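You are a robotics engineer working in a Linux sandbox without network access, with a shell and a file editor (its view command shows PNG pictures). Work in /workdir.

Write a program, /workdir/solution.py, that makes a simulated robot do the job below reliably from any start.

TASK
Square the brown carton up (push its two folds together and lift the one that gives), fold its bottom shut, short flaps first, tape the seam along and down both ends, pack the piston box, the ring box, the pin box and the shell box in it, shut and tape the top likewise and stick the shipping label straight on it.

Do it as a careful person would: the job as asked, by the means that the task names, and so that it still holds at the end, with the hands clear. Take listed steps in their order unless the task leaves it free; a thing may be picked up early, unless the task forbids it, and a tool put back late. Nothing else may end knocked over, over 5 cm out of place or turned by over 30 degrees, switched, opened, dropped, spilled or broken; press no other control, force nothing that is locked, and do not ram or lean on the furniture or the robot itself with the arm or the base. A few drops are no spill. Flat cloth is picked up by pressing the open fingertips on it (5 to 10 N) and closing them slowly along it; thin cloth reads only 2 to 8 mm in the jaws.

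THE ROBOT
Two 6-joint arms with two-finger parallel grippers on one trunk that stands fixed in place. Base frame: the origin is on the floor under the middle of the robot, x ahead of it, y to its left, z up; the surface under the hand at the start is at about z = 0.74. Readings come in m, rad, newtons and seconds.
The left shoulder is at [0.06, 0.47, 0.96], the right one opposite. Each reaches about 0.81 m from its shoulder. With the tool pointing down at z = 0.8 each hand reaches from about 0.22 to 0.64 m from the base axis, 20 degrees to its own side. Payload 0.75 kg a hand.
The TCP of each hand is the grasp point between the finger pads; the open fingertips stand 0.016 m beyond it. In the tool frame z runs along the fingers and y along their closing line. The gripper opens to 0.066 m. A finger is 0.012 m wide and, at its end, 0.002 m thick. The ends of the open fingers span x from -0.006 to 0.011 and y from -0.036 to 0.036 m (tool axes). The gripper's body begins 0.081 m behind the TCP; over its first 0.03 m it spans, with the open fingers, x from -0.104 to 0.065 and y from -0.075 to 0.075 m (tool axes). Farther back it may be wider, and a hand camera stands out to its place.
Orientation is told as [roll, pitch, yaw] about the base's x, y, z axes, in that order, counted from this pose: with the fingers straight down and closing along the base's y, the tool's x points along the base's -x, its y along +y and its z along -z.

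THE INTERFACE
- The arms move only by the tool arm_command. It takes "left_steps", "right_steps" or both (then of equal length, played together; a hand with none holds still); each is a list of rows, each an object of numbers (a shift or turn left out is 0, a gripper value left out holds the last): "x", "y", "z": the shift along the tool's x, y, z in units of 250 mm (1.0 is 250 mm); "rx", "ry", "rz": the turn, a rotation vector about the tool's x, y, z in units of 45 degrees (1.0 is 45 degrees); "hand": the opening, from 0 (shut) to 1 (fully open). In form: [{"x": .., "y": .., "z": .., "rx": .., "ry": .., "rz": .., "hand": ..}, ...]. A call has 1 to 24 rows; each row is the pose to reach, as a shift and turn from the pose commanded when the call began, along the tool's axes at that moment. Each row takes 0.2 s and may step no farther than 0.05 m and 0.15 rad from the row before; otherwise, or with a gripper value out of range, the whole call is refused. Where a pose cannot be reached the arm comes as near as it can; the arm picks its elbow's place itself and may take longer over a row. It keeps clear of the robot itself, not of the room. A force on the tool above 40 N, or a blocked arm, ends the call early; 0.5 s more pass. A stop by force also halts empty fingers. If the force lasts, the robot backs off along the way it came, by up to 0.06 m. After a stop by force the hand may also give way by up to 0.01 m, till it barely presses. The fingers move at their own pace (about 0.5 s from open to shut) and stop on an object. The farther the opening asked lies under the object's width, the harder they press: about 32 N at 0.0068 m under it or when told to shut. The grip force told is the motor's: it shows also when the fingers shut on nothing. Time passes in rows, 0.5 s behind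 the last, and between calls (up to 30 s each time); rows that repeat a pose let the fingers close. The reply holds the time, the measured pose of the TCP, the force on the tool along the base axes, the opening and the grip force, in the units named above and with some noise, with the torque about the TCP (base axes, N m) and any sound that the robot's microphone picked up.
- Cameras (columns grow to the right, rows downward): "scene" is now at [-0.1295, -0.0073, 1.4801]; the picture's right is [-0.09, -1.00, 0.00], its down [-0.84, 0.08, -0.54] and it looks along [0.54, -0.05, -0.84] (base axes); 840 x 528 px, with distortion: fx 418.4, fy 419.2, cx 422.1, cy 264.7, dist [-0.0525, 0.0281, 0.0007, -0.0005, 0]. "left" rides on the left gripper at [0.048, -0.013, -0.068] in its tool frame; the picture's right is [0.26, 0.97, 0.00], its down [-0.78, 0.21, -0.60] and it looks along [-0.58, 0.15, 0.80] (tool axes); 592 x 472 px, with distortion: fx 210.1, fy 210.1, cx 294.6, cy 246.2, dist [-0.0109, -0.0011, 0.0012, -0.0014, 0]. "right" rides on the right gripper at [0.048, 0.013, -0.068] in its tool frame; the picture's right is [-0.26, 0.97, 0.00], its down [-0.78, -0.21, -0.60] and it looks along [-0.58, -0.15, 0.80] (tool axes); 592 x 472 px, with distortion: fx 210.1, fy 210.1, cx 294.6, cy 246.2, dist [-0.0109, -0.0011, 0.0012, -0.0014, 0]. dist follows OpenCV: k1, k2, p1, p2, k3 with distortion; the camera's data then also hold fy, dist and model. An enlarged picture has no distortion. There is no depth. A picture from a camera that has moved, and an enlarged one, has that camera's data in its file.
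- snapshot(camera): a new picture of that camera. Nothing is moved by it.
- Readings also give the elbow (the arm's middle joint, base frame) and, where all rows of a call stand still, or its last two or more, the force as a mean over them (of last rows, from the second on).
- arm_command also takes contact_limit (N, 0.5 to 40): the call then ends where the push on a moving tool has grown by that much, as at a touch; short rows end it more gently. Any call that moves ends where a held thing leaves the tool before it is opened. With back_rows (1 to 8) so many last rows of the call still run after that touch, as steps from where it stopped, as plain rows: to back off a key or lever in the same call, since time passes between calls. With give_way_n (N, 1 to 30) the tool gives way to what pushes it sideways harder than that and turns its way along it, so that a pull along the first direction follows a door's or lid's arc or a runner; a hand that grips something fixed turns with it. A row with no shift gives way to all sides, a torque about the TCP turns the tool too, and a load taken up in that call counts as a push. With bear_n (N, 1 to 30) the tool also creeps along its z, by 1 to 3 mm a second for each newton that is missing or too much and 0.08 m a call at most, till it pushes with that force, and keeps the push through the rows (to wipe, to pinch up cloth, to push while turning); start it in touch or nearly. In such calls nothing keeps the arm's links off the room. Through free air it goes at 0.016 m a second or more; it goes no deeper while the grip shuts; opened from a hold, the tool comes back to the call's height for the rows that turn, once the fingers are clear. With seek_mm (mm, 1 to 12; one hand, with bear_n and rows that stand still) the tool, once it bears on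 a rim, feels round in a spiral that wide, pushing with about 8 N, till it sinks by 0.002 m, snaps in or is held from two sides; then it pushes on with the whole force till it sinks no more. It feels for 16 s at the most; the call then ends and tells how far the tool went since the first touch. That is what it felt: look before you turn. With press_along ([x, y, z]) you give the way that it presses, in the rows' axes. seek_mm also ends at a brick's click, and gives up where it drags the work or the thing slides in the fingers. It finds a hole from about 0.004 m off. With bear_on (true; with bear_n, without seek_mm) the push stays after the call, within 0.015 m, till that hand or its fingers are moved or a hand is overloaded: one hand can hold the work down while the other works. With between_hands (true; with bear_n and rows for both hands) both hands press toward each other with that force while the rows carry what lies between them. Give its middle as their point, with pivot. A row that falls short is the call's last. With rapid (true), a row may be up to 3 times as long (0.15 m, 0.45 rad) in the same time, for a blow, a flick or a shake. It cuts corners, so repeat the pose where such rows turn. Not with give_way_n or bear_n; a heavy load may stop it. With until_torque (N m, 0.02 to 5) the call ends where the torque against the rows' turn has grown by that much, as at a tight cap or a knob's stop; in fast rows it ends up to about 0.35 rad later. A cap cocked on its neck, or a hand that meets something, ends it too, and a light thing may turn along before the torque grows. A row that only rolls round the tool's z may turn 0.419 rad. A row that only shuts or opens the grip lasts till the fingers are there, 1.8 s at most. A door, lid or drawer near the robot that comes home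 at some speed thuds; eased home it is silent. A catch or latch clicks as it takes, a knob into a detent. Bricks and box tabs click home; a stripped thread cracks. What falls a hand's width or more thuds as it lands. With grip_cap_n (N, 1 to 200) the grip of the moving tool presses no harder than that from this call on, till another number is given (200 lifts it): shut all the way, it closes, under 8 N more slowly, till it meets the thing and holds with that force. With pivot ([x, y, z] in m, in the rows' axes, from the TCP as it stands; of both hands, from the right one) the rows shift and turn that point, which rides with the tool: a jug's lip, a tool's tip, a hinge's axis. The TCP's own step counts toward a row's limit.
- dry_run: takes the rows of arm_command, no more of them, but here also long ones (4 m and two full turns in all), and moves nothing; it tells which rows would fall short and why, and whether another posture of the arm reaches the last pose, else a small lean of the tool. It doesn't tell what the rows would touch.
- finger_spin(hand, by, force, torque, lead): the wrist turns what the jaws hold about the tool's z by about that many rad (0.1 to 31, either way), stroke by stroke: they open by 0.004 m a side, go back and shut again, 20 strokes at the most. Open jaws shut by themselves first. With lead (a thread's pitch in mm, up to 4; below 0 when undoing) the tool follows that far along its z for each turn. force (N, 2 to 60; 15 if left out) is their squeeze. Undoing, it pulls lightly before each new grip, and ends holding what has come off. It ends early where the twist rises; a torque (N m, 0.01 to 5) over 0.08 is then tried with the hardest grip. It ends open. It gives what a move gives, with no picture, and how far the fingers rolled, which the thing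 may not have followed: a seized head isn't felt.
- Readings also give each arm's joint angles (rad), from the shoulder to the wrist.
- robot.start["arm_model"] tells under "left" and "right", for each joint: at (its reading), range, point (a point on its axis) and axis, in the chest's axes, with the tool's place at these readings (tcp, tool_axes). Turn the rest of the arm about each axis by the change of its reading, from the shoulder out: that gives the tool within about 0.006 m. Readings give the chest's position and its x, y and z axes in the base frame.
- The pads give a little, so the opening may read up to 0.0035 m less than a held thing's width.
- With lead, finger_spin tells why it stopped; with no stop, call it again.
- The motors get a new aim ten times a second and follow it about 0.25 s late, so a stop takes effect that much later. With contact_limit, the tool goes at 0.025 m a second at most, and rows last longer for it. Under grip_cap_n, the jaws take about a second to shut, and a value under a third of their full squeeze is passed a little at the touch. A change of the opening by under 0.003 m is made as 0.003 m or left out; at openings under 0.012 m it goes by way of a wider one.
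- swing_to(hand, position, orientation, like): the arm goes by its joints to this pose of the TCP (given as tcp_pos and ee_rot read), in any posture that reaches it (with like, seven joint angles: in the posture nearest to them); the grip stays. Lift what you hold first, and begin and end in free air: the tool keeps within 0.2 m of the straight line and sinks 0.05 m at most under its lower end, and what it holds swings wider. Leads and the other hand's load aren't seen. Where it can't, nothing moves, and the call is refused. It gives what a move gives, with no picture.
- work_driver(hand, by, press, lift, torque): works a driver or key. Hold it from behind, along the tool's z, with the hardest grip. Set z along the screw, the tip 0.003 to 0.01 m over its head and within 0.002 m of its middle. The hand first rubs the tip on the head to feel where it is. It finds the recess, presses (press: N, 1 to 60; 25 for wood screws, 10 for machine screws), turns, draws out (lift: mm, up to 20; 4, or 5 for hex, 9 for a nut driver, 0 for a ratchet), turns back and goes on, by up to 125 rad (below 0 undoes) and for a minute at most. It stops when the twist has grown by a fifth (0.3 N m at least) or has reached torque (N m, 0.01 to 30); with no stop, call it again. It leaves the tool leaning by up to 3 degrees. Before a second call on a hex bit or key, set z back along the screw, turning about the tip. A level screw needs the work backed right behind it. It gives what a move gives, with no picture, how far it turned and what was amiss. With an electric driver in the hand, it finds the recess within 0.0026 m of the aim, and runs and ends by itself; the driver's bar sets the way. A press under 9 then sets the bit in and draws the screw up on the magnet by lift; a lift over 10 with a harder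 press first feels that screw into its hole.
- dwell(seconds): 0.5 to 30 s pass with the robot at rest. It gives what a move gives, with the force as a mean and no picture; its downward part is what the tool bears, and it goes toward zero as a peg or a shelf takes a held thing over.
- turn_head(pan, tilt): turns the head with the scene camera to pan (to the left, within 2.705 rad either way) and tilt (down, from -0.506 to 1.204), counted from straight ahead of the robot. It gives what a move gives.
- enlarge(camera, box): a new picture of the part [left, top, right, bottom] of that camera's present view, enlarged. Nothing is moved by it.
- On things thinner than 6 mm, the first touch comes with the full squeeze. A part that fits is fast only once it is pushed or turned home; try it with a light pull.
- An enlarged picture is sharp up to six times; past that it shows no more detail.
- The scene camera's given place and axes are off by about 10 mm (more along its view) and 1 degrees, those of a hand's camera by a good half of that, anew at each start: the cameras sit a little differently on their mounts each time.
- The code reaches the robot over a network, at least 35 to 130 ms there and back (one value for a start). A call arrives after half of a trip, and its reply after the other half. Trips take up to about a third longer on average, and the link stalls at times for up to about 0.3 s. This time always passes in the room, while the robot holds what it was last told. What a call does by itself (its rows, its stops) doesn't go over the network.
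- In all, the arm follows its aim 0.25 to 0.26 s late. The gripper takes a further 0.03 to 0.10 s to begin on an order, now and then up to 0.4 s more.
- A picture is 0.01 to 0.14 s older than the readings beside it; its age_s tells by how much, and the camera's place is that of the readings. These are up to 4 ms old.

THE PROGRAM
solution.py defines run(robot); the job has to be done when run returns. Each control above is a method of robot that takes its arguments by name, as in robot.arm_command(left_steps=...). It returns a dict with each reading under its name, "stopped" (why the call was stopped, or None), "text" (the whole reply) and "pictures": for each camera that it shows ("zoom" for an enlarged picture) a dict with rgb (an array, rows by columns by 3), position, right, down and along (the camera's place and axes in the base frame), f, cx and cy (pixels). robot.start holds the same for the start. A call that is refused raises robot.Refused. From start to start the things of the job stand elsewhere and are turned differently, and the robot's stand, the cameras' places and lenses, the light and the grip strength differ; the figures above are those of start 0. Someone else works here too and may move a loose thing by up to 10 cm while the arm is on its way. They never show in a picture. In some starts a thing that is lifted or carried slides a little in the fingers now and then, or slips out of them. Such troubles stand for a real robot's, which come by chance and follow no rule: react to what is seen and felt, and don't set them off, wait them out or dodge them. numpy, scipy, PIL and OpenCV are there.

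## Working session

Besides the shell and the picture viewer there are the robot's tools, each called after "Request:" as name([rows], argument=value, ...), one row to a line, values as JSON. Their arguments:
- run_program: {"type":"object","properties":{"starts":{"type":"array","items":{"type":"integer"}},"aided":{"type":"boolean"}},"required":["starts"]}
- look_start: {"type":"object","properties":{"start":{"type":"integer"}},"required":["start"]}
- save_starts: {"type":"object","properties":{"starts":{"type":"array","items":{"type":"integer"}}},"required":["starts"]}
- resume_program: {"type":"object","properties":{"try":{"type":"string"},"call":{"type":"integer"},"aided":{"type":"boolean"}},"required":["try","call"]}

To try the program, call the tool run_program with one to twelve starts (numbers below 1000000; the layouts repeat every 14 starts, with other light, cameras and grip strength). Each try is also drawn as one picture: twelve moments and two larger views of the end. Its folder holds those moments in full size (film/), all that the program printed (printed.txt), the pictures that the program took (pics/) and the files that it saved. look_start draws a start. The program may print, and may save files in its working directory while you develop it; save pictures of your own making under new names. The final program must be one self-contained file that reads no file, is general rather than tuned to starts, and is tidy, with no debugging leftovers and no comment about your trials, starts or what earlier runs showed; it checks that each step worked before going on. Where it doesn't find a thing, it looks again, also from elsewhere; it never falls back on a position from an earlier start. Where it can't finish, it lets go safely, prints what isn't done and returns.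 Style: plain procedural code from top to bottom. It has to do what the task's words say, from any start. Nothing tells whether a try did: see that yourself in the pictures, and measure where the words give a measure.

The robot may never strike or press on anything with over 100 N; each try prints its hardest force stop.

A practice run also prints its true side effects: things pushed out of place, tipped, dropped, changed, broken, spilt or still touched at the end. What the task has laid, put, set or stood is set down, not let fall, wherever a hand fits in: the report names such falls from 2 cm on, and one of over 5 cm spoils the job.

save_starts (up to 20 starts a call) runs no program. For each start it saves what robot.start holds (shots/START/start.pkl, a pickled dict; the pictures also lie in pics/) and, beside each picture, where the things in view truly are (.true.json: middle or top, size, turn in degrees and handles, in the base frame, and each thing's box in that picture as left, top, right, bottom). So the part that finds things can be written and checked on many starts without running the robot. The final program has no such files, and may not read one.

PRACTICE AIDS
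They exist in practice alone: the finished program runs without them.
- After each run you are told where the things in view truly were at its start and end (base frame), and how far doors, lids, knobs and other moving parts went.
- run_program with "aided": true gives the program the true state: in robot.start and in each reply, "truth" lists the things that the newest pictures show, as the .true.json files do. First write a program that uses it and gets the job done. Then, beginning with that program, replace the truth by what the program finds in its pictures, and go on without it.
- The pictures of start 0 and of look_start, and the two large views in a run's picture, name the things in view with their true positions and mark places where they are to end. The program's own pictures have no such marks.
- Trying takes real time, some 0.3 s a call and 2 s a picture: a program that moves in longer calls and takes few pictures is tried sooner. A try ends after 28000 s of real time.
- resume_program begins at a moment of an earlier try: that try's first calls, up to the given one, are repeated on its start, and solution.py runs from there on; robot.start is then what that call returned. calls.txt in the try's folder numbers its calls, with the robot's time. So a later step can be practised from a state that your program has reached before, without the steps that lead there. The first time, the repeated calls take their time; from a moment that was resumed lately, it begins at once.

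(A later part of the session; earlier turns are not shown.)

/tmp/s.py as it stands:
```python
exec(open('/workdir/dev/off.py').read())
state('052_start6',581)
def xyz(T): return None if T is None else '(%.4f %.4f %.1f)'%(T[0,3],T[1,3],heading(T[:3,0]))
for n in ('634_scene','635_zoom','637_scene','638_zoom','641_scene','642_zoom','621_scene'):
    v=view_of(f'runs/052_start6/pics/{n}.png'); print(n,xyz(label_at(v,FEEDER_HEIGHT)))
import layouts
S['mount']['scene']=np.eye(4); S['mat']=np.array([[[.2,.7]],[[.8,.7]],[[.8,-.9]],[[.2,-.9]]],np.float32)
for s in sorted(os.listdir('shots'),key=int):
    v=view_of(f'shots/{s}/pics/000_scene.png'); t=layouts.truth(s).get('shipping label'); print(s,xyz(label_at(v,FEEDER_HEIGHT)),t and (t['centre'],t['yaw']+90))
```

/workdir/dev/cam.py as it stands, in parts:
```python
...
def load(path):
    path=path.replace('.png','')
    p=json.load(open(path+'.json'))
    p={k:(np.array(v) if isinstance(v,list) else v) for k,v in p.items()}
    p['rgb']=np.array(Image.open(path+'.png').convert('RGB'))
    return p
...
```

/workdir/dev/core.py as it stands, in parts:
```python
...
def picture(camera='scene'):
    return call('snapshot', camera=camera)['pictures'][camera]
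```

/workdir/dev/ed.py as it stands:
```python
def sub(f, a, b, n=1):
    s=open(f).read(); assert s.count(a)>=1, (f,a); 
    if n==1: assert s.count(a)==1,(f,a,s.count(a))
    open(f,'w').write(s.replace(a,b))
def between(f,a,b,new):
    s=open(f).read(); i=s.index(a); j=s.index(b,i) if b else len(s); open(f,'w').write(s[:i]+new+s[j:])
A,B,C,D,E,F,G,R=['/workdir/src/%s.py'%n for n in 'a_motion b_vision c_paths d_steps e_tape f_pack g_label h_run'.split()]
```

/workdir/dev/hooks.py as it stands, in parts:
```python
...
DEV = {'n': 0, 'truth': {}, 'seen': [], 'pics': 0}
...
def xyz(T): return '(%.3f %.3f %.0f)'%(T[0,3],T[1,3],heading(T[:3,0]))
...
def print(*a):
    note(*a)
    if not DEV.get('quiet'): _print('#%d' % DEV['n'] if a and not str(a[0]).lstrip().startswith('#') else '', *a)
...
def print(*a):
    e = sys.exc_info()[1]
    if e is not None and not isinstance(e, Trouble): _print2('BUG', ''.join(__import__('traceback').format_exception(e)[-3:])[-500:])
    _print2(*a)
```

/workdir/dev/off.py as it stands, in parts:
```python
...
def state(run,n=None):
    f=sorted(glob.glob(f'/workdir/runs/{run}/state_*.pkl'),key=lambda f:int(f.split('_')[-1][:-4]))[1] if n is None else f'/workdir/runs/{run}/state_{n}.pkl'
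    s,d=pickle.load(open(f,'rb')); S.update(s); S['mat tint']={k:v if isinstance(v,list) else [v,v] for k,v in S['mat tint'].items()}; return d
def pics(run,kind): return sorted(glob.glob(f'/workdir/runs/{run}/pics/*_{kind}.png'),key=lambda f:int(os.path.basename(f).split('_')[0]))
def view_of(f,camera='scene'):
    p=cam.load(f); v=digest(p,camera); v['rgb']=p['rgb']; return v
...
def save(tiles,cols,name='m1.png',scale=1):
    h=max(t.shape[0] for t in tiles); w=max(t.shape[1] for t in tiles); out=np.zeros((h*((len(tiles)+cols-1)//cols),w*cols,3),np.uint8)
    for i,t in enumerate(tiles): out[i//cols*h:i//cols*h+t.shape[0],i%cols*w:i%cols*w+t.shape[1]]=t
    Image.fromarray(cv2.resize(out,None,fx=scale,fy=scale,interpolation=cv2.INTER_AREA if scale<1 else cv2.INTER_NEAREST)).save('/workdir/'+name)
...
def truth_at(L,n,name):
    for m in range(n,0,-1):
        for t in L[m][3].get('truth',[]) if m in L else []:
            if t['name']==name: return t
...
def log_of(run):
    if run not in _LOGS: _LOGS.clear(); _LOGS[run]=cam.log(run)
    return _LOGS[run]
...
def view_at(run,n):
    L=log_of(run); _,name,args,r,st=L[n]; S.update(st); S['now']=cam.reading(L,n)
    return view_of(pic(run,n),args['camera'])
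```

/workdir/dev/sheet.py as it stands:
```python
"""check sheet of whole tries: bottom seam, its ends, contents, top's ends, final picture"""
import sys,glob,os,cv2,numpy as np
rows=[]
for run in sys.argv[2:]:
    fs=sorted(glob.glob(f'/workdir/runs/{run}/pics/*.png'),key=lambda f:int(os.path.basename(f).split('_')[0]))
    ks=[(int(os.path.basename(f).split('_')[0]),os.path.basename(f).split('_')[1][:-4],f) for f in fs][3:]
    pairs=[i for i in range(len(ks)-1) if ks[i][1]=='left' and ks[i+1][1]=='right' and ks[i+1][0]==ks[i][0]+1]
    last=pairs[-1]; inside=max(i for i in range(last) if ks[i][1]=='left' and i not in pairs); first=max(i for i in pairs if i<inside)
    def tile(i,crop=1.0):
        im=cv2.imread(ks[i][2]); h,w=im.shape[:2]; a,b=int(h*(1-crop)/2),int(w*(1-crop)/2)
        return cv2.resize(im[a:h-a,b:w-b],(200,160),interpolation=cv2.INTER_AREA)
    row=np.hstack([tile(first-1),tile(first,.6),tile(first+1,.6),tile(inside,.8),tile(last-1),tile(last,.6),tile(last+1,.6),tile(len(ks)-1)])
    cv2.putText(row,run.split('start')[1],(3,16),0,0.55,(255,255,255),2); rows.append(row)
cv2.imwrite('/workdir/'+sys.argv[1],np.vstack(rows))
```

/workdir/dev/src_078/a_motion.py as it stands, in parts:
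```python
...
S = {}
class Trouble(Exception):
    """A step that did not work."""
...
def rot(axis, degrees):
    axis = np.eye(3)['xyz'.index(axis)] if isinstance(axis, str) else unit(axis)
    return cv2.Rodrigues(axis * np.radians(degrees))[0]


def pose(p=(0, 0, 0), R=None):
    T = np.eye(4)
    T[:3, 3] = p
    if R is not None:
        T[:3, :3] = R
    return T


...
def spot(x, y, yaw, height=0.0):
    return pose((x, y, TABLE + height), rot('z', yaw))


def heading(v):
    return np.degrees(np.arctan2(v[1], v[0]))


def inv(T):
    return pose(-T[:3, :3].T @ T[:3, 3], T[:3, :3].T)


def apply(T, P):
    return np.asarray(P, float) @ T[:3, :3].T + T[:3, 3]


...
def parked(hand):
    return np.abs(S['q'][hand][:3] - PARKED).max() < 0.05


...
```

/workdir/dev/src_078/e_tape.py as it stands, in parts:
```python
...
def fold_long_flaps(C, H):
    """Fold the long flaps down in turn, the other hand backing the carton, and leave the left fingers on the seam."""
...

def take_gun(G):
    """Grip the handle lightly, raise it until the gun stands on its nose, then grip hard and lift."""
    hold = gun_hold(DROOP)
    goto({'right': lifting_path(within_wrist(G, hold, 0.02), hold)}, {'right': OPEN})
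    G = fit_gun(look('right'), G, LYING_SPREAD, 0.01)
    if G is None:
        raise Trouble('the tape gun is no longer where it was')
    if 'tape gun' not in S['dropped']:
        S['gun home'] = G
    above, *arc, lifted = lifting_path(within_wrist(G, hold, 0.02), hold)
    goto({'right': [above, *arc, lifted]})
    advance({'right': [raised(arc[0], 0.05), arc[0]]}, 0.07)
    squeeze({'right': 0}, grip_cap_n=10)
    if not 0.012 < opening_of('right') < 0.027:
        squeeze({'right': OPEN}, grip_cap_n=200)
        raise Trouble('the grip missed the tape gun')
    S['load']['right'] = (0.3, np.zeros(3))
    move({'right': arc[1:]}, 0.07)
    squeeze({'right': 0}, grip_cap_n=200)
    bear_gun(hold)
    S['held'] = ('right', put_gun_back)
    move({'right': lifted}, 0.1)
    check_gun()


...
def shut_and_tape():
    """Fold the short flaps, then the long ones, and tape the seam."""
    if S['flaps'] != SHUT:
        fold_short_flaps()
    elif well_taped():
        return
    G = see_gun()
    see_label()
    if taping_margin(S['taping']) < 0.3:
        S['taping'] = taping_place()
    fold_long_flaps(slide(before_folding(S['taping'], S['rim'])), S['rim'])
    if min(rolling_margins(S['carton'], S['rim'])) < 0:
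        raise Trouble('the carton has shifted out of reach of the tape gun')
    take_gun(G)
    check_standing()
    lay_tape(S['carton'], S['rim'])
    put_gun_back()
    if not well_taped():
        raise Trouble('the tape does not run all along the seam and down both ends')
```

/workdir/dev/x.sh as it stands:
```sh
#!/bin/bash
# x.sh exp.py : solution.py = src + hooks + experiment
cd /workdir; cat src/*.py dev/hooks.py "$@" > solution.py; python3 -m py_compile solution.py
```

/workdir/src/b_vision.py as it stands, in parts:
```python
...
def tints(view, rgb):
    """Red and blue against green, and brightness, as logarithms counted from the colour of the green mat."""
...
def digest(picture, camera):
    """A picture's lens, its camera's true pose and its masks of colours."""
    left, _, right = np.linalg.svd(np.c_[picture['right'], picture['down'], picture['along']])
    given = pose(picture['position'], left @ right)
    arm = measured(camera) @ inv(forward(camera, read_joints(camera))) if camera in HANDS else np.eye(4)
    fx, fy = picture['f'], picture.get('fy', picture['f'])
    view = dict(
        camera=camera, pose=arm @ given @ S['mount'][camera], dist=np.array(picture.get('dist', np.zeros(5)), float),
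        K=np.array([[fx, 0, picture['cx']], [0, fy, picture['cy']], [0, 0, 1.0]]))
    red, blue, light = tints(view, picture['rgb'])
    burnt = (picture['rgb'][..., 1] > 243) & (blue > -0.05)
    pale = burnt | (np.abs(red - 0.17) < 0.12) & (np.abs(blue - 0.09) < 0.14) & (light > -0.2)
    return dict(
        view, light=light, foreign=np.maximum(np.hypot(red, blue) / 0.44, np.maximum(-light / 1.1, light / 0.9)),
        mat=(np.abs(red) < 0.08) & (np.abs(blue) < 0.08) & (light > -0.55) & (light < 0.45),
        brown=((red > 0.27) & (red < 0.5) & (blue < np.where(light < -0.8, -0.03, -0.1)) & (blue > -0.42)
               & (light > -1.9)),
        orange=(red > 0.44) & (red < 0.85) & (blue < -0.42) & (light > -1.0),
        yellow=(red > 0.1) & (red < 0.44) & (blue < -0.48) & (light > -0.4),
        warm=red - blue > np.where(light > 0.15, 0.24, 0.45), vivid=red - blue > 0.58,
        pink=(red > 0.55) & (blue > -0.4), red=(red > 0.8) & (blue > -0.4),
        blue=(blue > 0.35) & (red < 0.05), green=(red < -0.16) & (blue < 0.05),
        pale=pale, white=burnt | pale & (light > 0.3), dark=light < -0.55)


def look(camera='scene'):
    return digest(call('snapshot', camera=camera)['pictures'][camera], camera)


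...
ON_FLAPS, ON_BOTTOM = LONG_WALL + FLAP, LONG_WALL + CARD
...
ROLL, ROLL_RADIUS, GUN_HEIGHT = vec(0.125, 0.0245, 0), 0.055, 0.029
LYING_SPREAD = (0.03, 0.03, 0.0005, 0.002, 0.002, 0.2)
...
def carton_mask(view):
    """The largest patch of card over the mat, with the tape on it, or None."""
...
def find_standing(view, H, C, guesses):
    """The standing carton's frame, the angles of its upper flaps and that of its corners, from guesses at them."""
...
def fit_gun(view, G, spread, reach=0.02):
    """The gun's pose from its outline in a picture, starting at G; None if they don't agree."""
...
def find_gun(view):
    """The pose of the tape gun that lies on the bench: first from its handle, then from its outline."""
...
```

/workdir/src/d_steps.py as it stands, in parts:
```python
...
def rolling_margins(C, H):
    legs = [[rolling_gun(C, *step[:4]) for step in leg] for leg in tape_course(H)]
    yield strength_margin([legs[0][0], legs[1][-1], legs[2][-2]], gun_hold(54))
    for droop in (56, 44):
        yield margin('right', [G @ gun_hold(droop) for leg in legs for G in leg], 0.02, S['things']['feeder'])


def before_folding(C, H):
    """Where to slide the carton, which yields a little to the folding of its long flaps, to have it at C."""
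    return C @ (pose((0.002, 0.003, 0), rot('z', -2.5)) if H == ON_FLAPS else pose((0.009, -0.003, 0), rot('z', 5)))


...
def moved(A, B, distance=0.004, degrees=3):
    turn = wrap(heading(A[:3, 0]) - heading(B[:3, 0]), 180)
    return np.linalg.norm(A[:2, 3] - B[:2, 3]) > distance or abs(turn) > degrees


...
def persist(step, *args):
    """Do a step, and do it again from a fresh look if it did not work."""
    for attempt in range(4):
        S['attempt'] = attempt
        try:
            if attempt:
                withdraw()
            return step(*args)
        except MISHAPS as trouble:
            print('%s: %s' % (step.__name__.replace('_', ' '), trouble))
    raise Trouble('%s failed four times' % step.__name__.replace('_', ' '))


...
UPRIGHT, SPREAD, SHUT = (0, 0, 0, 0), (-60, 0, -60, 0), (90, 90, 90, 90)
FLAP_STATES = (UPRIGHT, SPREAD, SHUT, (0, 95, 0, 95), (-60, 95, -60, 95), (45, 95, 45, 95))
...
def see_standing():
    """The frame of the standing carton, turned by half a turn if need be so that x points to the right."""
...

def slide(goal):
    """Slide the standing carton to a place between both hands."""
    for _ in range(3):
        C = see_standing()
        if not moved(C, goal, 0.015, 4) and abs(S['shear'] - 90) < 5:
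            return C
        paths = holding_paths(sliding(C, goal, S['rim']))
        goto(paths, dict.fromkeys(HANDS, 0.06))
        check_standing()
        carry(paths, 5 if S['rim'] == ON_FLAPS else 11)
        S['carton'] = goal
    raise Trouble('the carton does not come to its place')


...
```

View /workdir/runs/087_start3013/film.png

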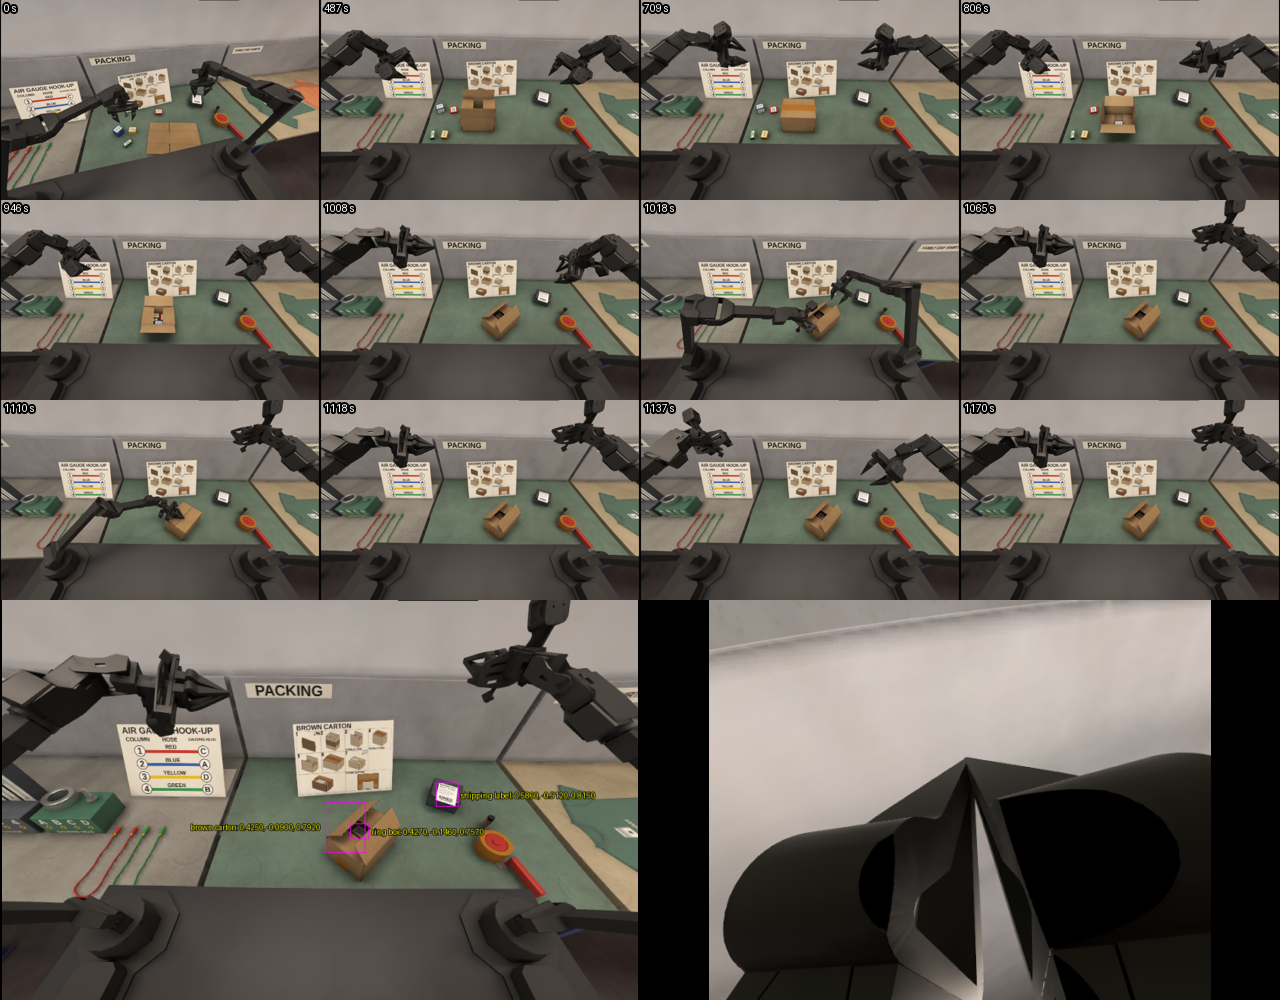

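```bash
cd /workdir/runs/087_start3013 && python3 - <<'EOF'
import glob,os
from PIL import Image, ImageDraw
calls=[l.split() for l in open('calls.txt')]
shots=[c for c in calls if c[3] in('snapshot','enlarge')]
fs=sorted(glob.glob('pics/*.png'),key=lambda f:int(os.path.basename(f).split('_')[0]))
fs=[f for f in fs if not os.path.basename(f).startswith('000')]
print(len(shots),len(fs))
sel=[(c,f) for c,f in zip(shots,fs) if (480<float(c[1])<560 or 960<float(c[1])<1062) and 'scene' not in f]
print([(c[0],c[1],os.path.basename(f)) for c,f in sel])
W,H=330,254
im=Image.new('RGB',(W*6,H*((len(sel)+5)//6)))
for i,(c,f) in enumerate(sel):
    a=Image.open(f).resize((W,H)); ImageDraw.Draw(a).text((4,4),c[0]+' '+c[1]+' '+os.path.basename(f),fill=(255,255,0)); im.paste(a,(W*(i%6),H*(i//6)))
im.save('/workdir/m3.png')
EOF
grep -n "def fit_gun" -B22 -A50 /workdir/src/b_vision.py
```

```text
281 281
[('282', '486.8', '316_zoom.png'), ('284', '487.0', '318_zoom.png'), ('286', '487.5', '320_zoom.png'), ('289', '490.8', '323_zoom.png'), ('297', '505.1', '331_zoom.png'), ('300', '509.9', '334_zoom.png'), ('309', '530.1', '343_zoom.png'), ('313', '537.4', '347_zoom.png'), ('315', '538.1', '349_zoom.png'), ('317', '538.4', '351_zoom.png'), ('319', '538.7', '353_zoom.png'), ('321', '539.2', '355_zoom.png'), ('325', '547.0', '359_zoom.png'), ('584', '965.0', '619_zoom.png'), ('588', '972.1', '623_zoom.png'), ('597', '994.4', '632_zoom.png'), ('600', '1001.4', '635_right.png'), ('604', '1007.9', '639_zoom.png'), ('606', '1008.5', '641_zoom.png'), ('608', '1008.7', '643_zoom.png'), ('610', '1009.1', '645_zoom.png'), ('612', '1009.5', '647_zoom.png'), ('616', '1018.5', '651_zoom.png'), ('624', '1031.7', '659_zoom.png'), ('627', '1036.7', '662_zoom.png'), ('636', '1057.4', '671_zoom.png')]
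470-
471-def find_box(view, name, shown):
472-    for _, place in box_patches(view, name):
473-        solid = fit_box(look_closely(view, place, 0.07), name, place, 0.04, shown)
474-        if solid:
475-            return solid
476-    return None
477-
478-
479-def gun_parts(G):
480-    """The handle, the roll, the roller and the tape between the two."""
481-    ends = ((0.166, 0.061), (0.244, -0.0255), (0.243, -0.0265))
482-    strip = apply(G, [(x, y, z) for x, y in ends for z in (-0.024, 0.024)])
483-    return [block(G, (-0.06, -0.01, -0.015), (0.06, 0.01, 0.015)), disc(G, ROLL, ROLL_RADIUS, 0.048),
484-            disc(G, ROLLER, 0.012, 0.048), strip]
485-
486-
487-def gun_solids(G):
488-    return [(G, vec(0.06, 0.01, 0.015)), (G @ pose(ROLL), vec(0.055, 0.055, 0.026)),
489-            (G @ pose((0.21, -0.02, 0)), vec(0.04, 0.03, 0.026))]
490-
491-
492:def fit_gun(view, G, spread, reach=0.02):
493-    """The gun's pose from its outline in a picture, starting at G; None if they don't agree."""
494-    size = reach * view['K'][0, 0] / np.linalg.norm(apply(G, ROLL) - view['pose'][:3, 3])
495-    best = (0.55, None)
496-    for mask in (view['warm'], view['vivid']):
497-        directions = rim(view, shrunk(grown(shrunk(mask, 1), 3), 2), grown(drawn(view, gun_parts(G)), int(size)))
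498-        if len(directions) >= 40 and best[0] < 0.7:
499-            x, share = fit([directions], lambda x: (gun_parts(G @ nudge(x)), [view['pose']]),
500-                           np.zeros(6), spread, reach)
501-            if share > best[0]:
502-                best = (share, G @ nudge(x))
503-    return best[1]
504-
505-
506-def handles(view):
507-    """Poses at which a lying gun would have a long red patch for its handle, each with the red seen at its hub."""
508-    for patch in blobs(shrunk(view['red'], 1), 40):
509-        centre, size, angle = rectangle(on_level(view, coords(patch), GUN_HEIGHT))
510-        if 0.085 < max(size) < 0.17 and min(size) < 0.055 and on_mat(centre) > -0.06:
511-            for turn in (0, 180):
512-                G = spot(*centre, angle + 90 * (size[0] < size[1]) + turn, GUN_HEIGHT)
513-                hub = drawn(view, [disc(raised(G, 0.024), ROLL, 0.04, 0.001)])
514-                yield G, (hub & view['pink']).sum() / max(1, hub.sum())
515-
516-
517-def find_gun(view):
518-    """The pose of the tape gun that lies on the bench: first from its handle, then from its outline."""
519-    for G, hub in sorted(handles(view), key=lambda option: -option[1]):
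520-        if hub > 0.1:
521-            G = fit_gun(look_closely(view, apply(G, (0.09, 0, 0)), 0.19), G, LYING_SPREAD, 0.02)
522-            if G is not None:
523-                return G
524-    return None
525-
526-
527-def white_sheets(view):
528-    """White patches with their print filled in and without thin glints that touch them."""
529-    solid, n = plugged(view['white']), int(view['K'][0, 0] / 400) + 1
530-    return blobs(grown(shrunk(solid, n), n + 1) & solid, 150)
531-
532-
533-def label_places(view):
534-    """Poses of white sheets of the label's size at the feeder's height, with x toward the robot; the best first."""
535-    found = []
536-    for patch in white_sheets(view):
537-        centre, size, angle = rectangle(on_level(view, coords(patch), FEEDER_HEIGHT))
538-        misfit = np.abs(np.subtract(sorted(size)[::-1], LABEL_SIZE)).max()
539-        if on_mat(centre) > 0.02 and misfit < 0.03:
540-            found.append((misfit, *centre, wrap(angle + 90 * (size[0] < size[1]), 180) + 180))
541-    return [spot(*item[1:], FEEDER_HEIGHT) for item in sorted(found)]
542-
```

View /workdir/m3.png

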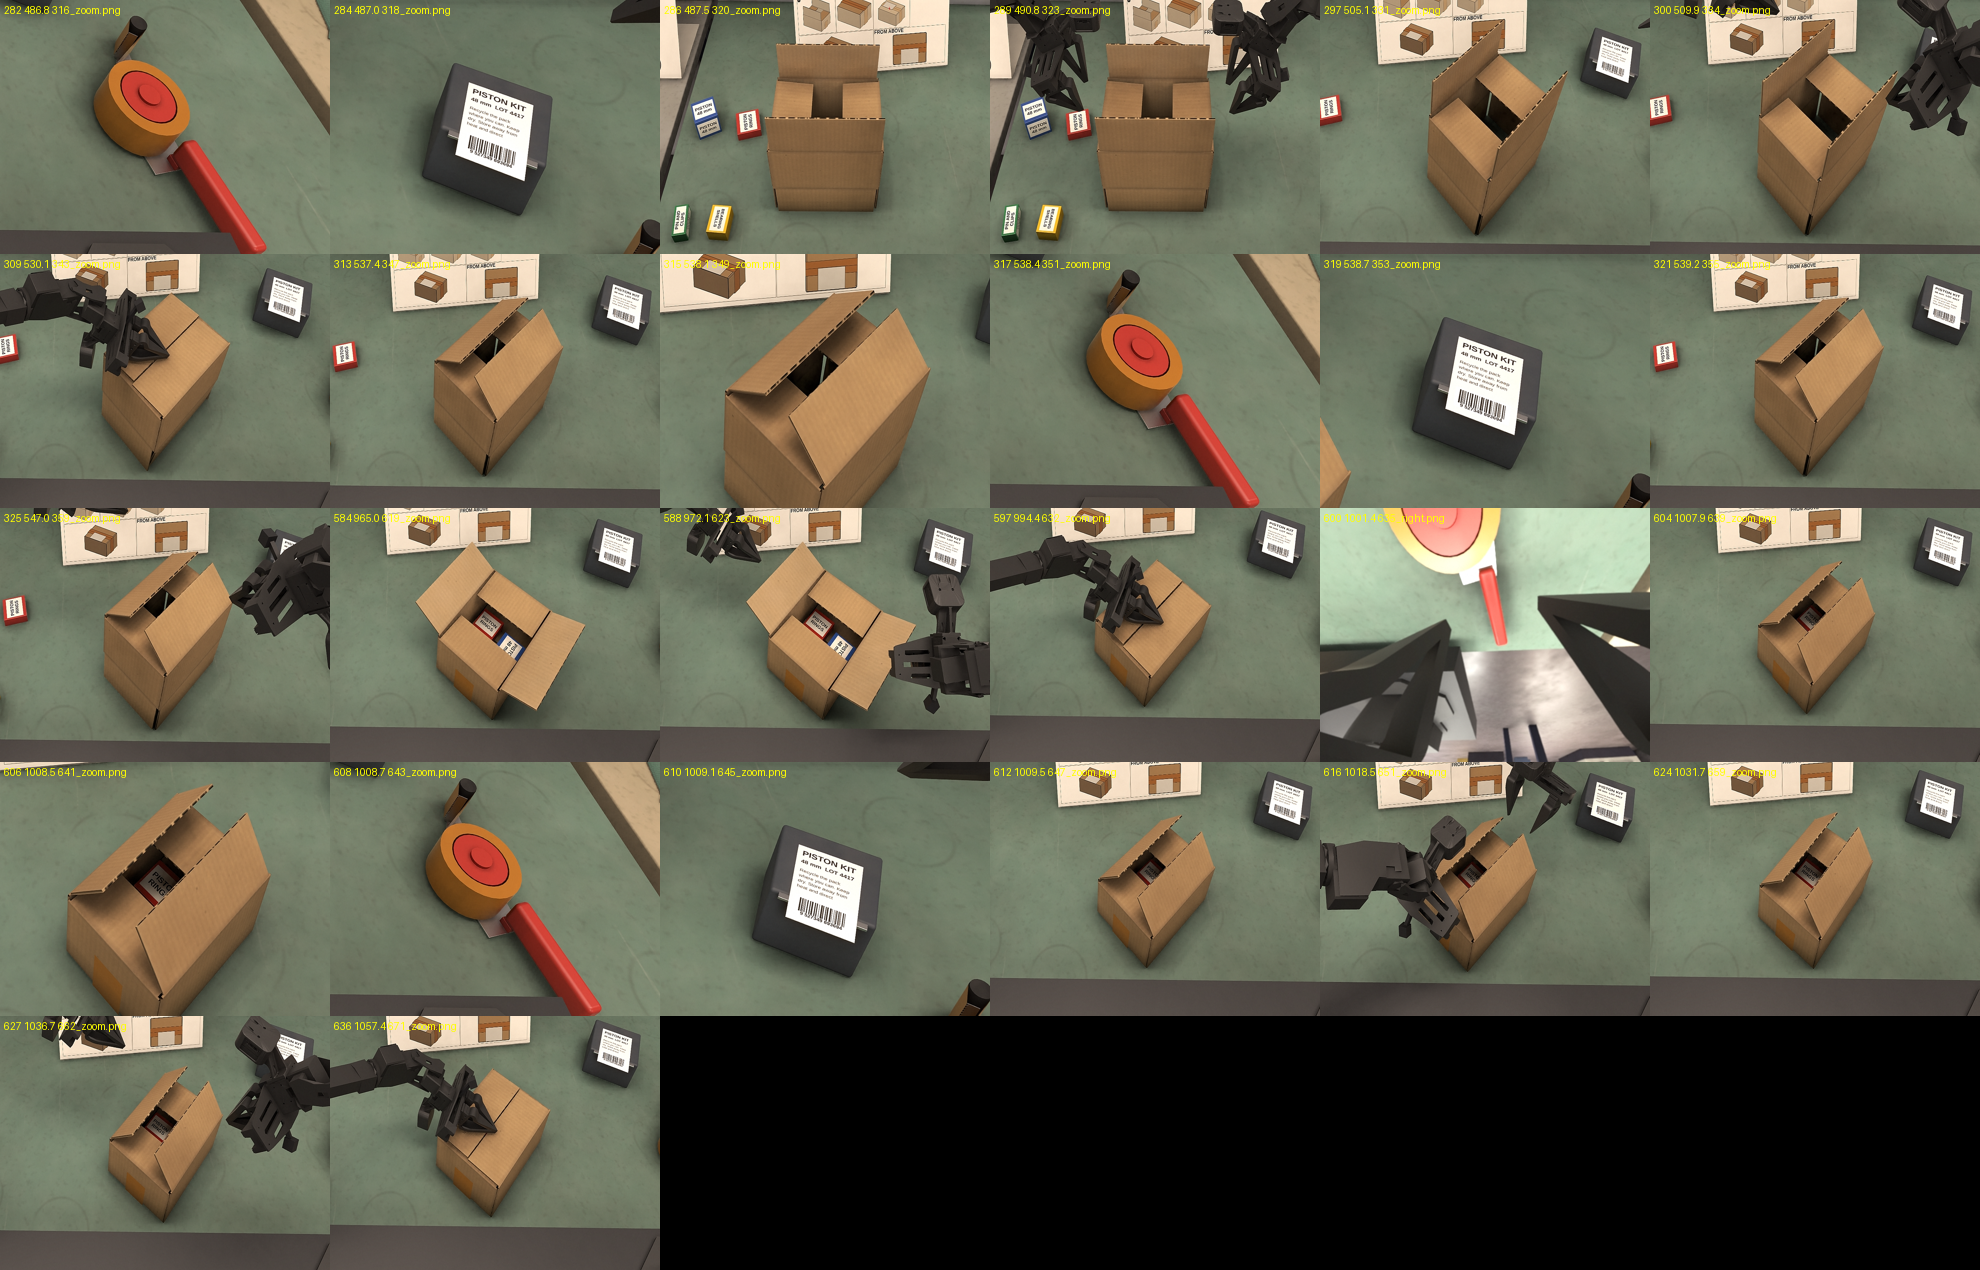

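```bash
cd /workdir && cat > dev/f3013.py <<'EOF'
exec(open('/workdir/dev/off.py').read())
def carton_view(view): return view, carton_mask(view)
state('082_start2000',311); S['mount']['scene']=np.eye(4); S['mat tint']={}; S['mat']=np.array([[0,-1],[1,-1],[1,1],[0,1]],np.float32)
P='/workdir/runs/087_start3013/pics/%d_%s.png'
view_of(sorted(glob.glob('/workdir/runs/087_start3013/pics/3*_scene.png'))[0])
C=spot(0.37,-0.14,-45)
def show(n,H,fl):
    global C
    r=find_standing(view_of(P%(n,'zoom')),H,C,[fl,*FLAP_STATES]); C=r[0]
    print(n,C[:2,3],'%.1f'%heading(C[:3,0]),r[1].round(),round(r[2]))
show(331,ON_FLAPS,(0,95,0,95)); show(343,ON_FLAPS,SHUT); show(347,ON_FLAPS,SHUT); show(355,ON_FLAPS,SHUT)
for f in sorted(glob.glob('/workdir/runs/087_start3013/pics/36*_zoom.png'))[:1]: show(int(os.path.basename(f)[:3]),ON_FLAPS,SHUT)
show(619,ON_BOTTOM,(-60,95,-60,95))
for n in (632,639,659,671): show(n,ON_BOTTOM,SHUT)
for f in sorted(glob.glob('/workdir/runs/087_start3013/pics/6[7-9]*_zoom.png')+glob.glob('/workdir/runs/087_start3013/pics/7*_zoom.png'))[1:]:
    try: show(int(os.path.basename(f)[:3]),ON_BOTTOM,SHUT)
    except Exception as e: pass
rs=[f for f in pics('087_start3013','right')][1:]
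S['now']={}
def dig(f):
    p=cam.load(f); S['mount']['r']=np.eye(4); v=digest(p,'r'); v['rgb']=p['rgb']; return v
vs={os.path.basename(f):dig(f) for f in rs}
print(list(vs))
t=[]
for k in vs:
    n=int(k[:3])
    if 360<n<380 or n==635:
        v=vs[k]; im=v['rgb'].copy(); im2=np.dstack([v['warm']*255,v['vivid']*255,v['dark']*120]).astype(np.uint8); t+=[im,im2]
save(t,4,'m3.png',0.7)
EOF
python3 dev/f3013.py
```

```text
331 [ 0.37  -0.152] -47.0 [-3. 94.  4. 95.] 87
343 [ 0.366 -0.152] -46.6 [90. 90. 92. 90.] 87
347 [ 0.372 -0.14 ] -46.3 [53. 90. 59. 90.] 90
355 [ 0.371 -0.14 ] -46.4 [53. 90. 56. 90.] 90
368 [ 0.371 -0.139] -47.0 [90. 90. 92. 90.] 89
619 [ 0.37  -0.158] -41.1 [-72.  95. -59.  95.] 89
632 [ 0.372 -0.142] -45.9 [90. 90. 90. 90.] 89
639 [ 0.373 -0.137] -46.9 [37. 90. 92. 90.] 87
659 [ 0.371 -0.155] -40.8 [37. 90. 44. 90.] 88
671 [ 0.372 -0.154] -41.0 [90. 90. 90. 90.] 89
675 [ 0.375 -0.146] -42.6 [48. 90. 45. 90.] 89
677 [ 0.374 -0.146] -43.0 [37. 95. 45. 95.] 87
683 [ 0.374 -0.146] -42.8 [37. 90. 92. 90.] 88
686 [ 0.378 -0.148] -43.0 [37. 90. 93. 90.] 85
694 [ 0.374 -0.153] -40.8 [37. 90. 92. 90.] 87
697 [ 0.374 -0.153] -40.7 [37. 90. 57. 90.] 87
706 [ 0.375 -0.153] -40.7 [90. 90. 90. 90.] 88
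710 [ 0.375 -0.143] -42.2 [37. 90. 92. 90.] 88
712 [ 0.374 -0.143] -42.5 [38. 95. 45. 95.] 87
718 [ 0.375 -0.142] -42.2 [37. 90. 92. 90.] 87
721 [ 0.376 -0.142] -42.2 [38. 90. 46. 90.] 89
729 [ 0.375 -0.152] -40.8 [37. 90. 93. 90.] 87
732 [ 0.375 -0.152] -40.8 [37. 90. 93. 90.] 87
741 [ 0.375 -0.152] -40.8 [90. 90. 92. 90.] 88
['053_right.png', '058_right.png', '062_right.png', '067_right.png', '074_right.png', '081_right.png', '085_right.png', '091_right.png', '204_right.png', '206_right.png', '208_right.png', '371_right.png', '418_right.png', '635_right.png']
```

View /workdir/m3.png

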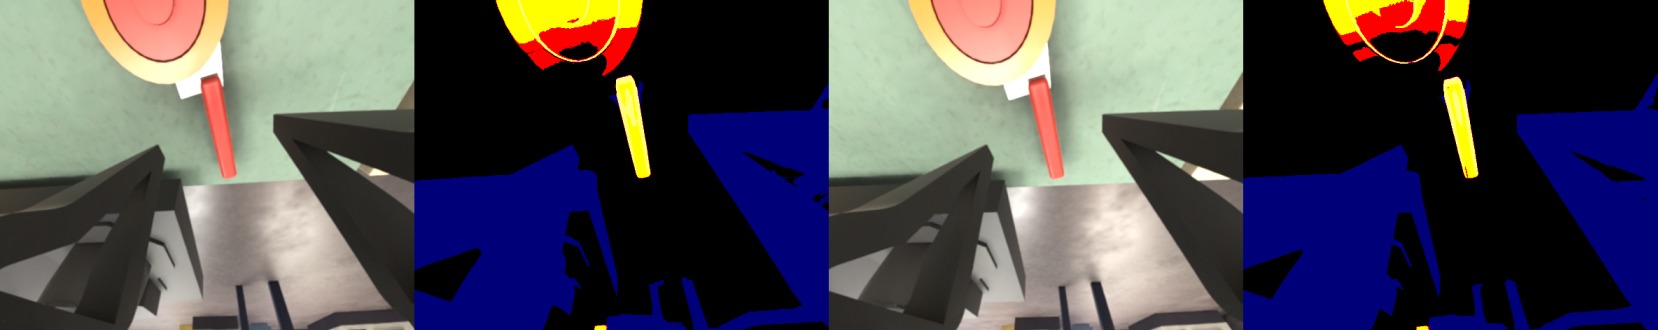

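```bash
cd /workdir && python3 - <<'EOF'
exec(open('/workdir/dev/ed.py').read())
sub(B, "        warm=red - blue > np.where(light > 0.15, 0.24, 0.45), vivid=red - blue > 0.58,", "        warm=red - blue > np.where(glaring, 0.24, 0.45), vivid=red - blue > 0.58,")
sub(B, "    pale = burnt |", "    glaring = (light > 0.15) | (picture['rgb'][..., 0] > 225)\n    pale = burnt |")
sub(D, '''def slide(goal):
    """Slide the standing carton to a place between both hands."""
    for _ in range(3):
        C = see_standing()
        if not moved(C, goal, 0.015, 4) and abs(S['shear'] - 90) < 5:''', '''def slide(goal, anyway=False):
    """Slide the standing carton to a place between both hands, unless it is about there."""
    for done in range(3):
        C = see_standing()
        if (done or not anyway) and not moved(C, goal, 0.015, 4) and abs(S['shear'] - 90) < 5:''')
sub(D, "which yields a little to the folding of its long flaps, to have it at C", "which yields a little to the first folding of its long flaps, to have it at C")
sub(D, "    for attempt in range(4):", "    for attempt in range(5):")
sub(D, "failed four times", "failed five times")
sub(E, '''    fold_long_flaps(slide(before_folding(S['taping'], S['rim'])), S['rim'])
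    if min(rolling_margins(S['carton'], S['rim'])) < 0:''', '''    goal = S['taping'] if max(S['long flaps']) > 20 else before_folding(S['taping'], S['rim'])
    fold_long_flaps(slide(goal, anyway=min(rolling_margins(S['carton'], S['rim'])) < 0.2), S['rim'])
    if min(rolling_margins(S['carton'], S['rim'])) < 0:''')
sub(E, '''    G = fit_gun(look('right'), G, LYING_SPREAD, 0.01)
    if G is None:
        raise Trouble('the tape gun is no longer where it was')
''', '''    G = sighted_gun(G)
''')
sub(E, '''def take_gun(G):''', '''def sighted_gun(G):
    """The pose of the gun that was at G, as the hand's camera sees it now or, failing that, the head's."""
    seen = fit_gun(look('right'), G, LYING_SPREAD, 0.01)
    if seen is None:
        seen = find_gun(look())
        if seen is None or moved(seen, G, 0.008, 4):
            raise Trouble('the tape gun is no longer where it was')
    return seen


def take_gun(G):''')
EOF
cat > dev/gunreg.py <<'EOF'
exec(open('/workdir/dev/off.py').read())
from scipy.optimize import least_squares
out=[]
for run in sorted(glob.glob('/workdir/runs/07[47]_*')):
    run=os.path.basename(run); state(run); L=log_of(run)
    for n in sorted(L):
        if L[n][1]=='snapshot' and L[n][2]['camera']=='right' and n+3 in L and any(L[m][2].get('grip_cap_n')==10 for m in range(n+1,n+5) if m in L):
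            t=truth_at(L,n,'red tape gun'); G=spot(*t['handles'][0][:2],t['yaw'],GUN_HEIGHT)
            if np.linalg.norm(apply(G,(0.0934,0.017,0))-t['centre'])>0.02: G=G@pose(R=rot('z',180))
            v=view_at(run,n); red,blue,light=tints(v,v['rgb'])
            new=fit_gun(v,G,LYING_SPREAD,0.01); v['warm']=red-blue>np.where(light>0.15,0.24,0.45); old=fit_gun(v,G,LYING_SPREAD,0.01)
            e=lambda X: 99 if X is None else 1000*np.linalg.norm(apply(X,(0.038,0,0))[:2]-apply(G,(0.038,0,0))[:2])
            out.append((e(old),e(new)))
            if abs(out[-1][0]-out[-1][1])>1: print(run,n,np.round(out[-1],1))
out=np.array(out); print(len(out),out.mean(0),out.max(0))
EOF
python3 dev/gunreg.py; sed -i 's/^show(.*//; s/^for n in (632.*//; s/^for f in sorted(glob.*36\*.*//' dev/f3013.py; python3 - <<'EOF'
s=open('/workdir/dev/f3013.py').read(); i=s.index("for f in sorted(glob.glob('/workdir/runs/087_start3013/pics/6[7-9]"); j=s.index('rs=['); open('/workdir/dev/f3013.py','w').write(s[:i]+s[j:].replace("'m3.png',0.7","'m3.png',0.45"))
EOF
python3 dev/f3013.py >/dev/null; cd runs; python3 ../dev/sheet.py m1.png 087_start300[0-5]; python3 ../dev/sheet.py m2.png 087_start300[6-9] 087_start3012
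```

```text
49 [9.742 9.736] [19.888 19.888]
```

View /workdir/m3.png

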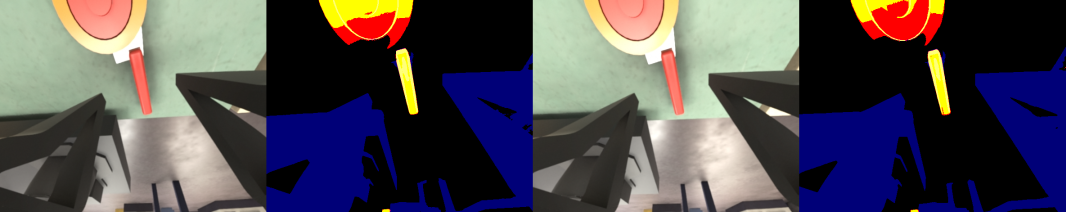

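View /workdir/m1.png

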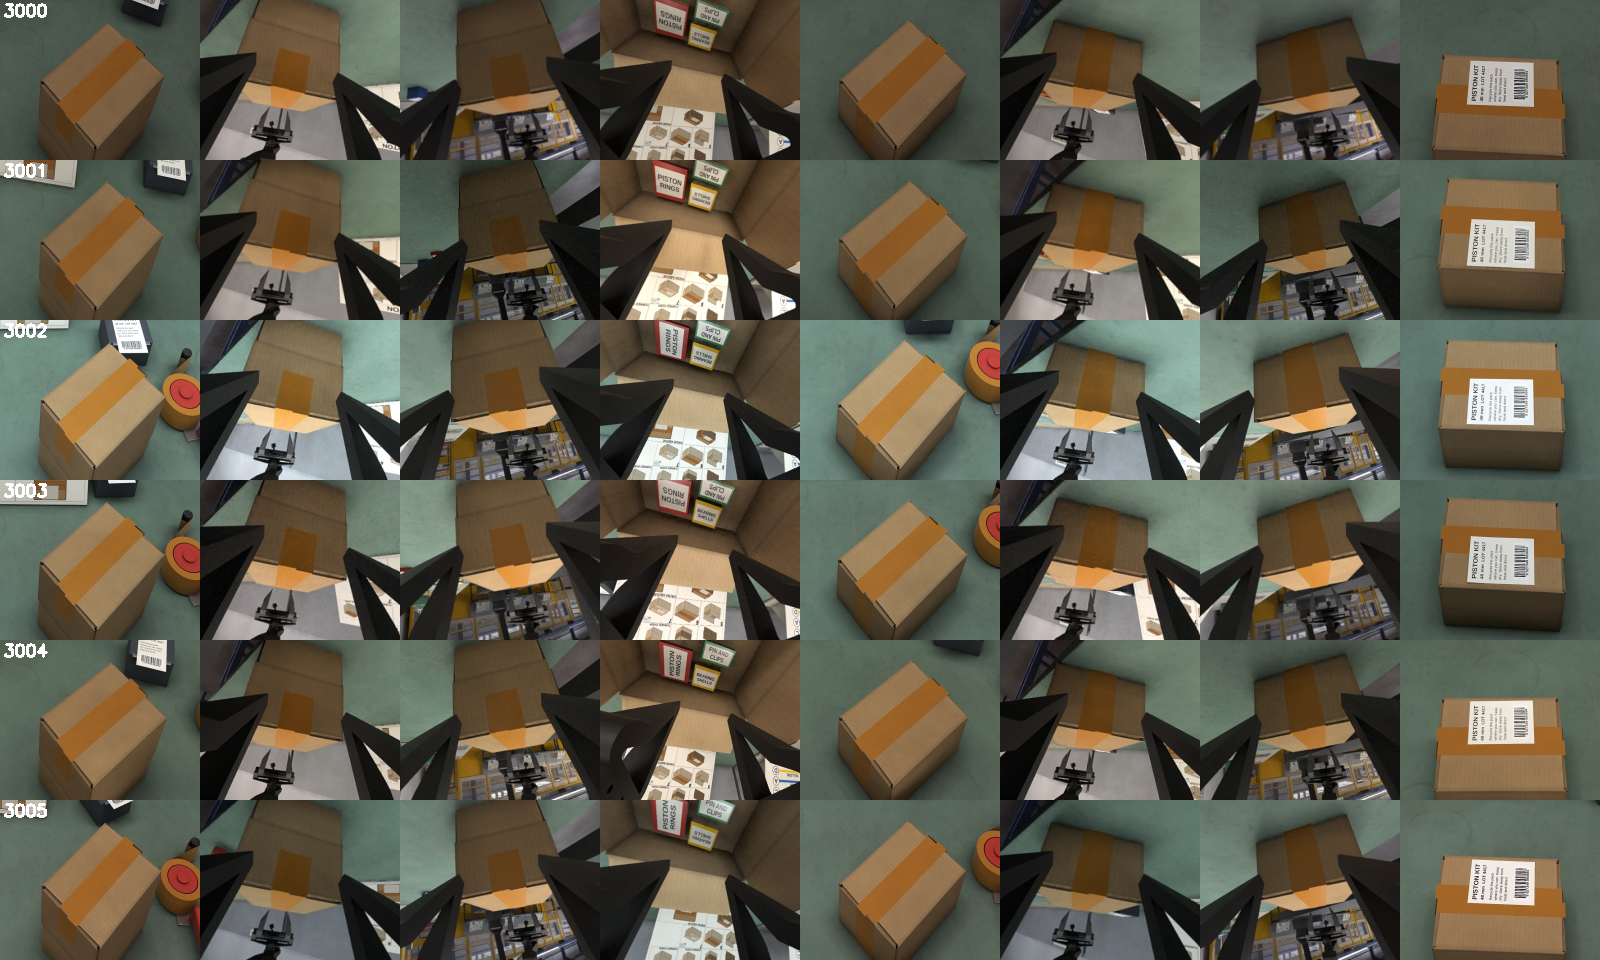

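View /workdir/m2.png

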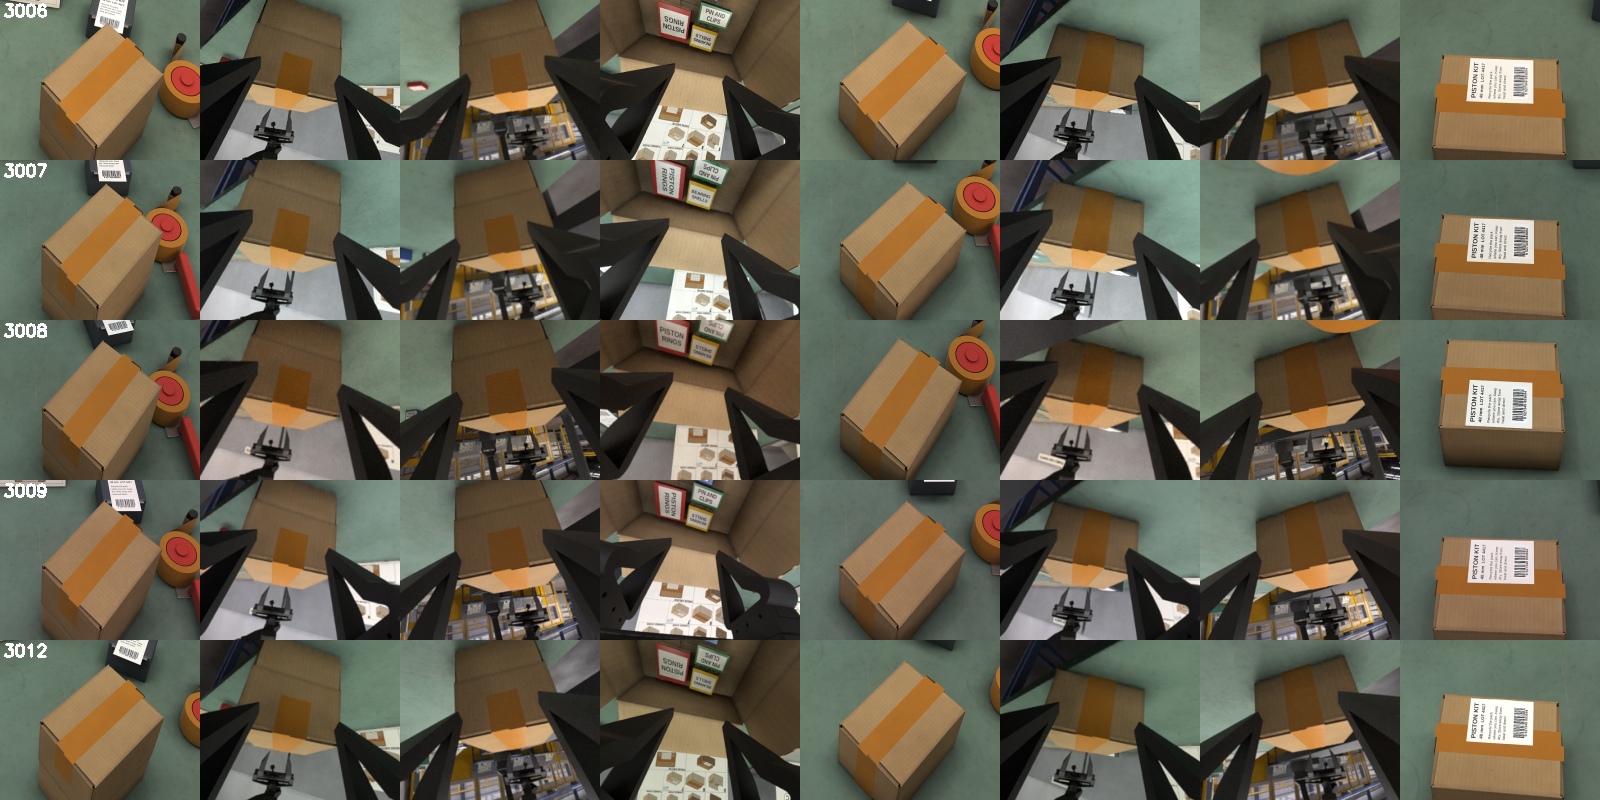

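```bash
cd /workdir && cat > dev/gunreg2.py <<'EOF'
exec(open('/workdir/dev/off.py').read())
out=[]
for run in sorted(glob.glob('/workdir/runs/07[47]_*')):
    run=os.path.basename(run); state(run); L=log_of(run)
    for n in sorted(L):
        if L[n][1]=='snapshot' and L[n][2]['camera']=='right' and n+3 in L and any(L[m][2].get('grip_cap_n')==10 for m in range(n+1,n+5) if m in L):
            t=truth_at(L,n,'red tape gun'); d=np.subtract(t['centre'],t['handles'][0]); G=spot(*t['handles'][0][:2],heading(d)-heading((0.0934,0.017)),GUN_HEIGHT)
            v=view_at(run,n); new=fit_gun(v,G,LYING_SPREAD,0.01)
            out.append(np.r_[1000*(apply(inv(G)@new,(0.038,0,0))-(0.038,0,0))[:2],heading((inv(G)@new)[:3,0]),t['yaw']-heading(G[:3,0])])
out=np.array(out); print(len(out),out.mean(0),out.std(0),np.abs(out).max(0))
EOF
python3 dev/gunreg2.py
```

```text
49 [ 8.676  1.105  1.007 -0.145] [7.229 2.107 0.583 0.26 ] [20.008  5.291  2.659  0.821]
```

```bash
cd /workdir && cat > dev/e_inj.py <<'EOF'
_take, _fit = take_gun, fit_gun
def take_gun(G):
    key = 'inj%.2f' % S['rim']
    if key not in DEV and S['flaps'] == SHUT and not parked('left'):
        DEV[key] = 1
        raise Trouble('injected')
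    print('margin %.2f' % min(rolling_margins(S['carton'], S['rim'])), xyz(S['carton']), 'planned', xyz(S['taping']))
    return _take(G)
def fit_gun(view, *a):
    return None if view['camera'] == 'right' else _fit(view, *a)
EOF
dev/x.sh dev/e_inj.py
```

```text
(no output)
```

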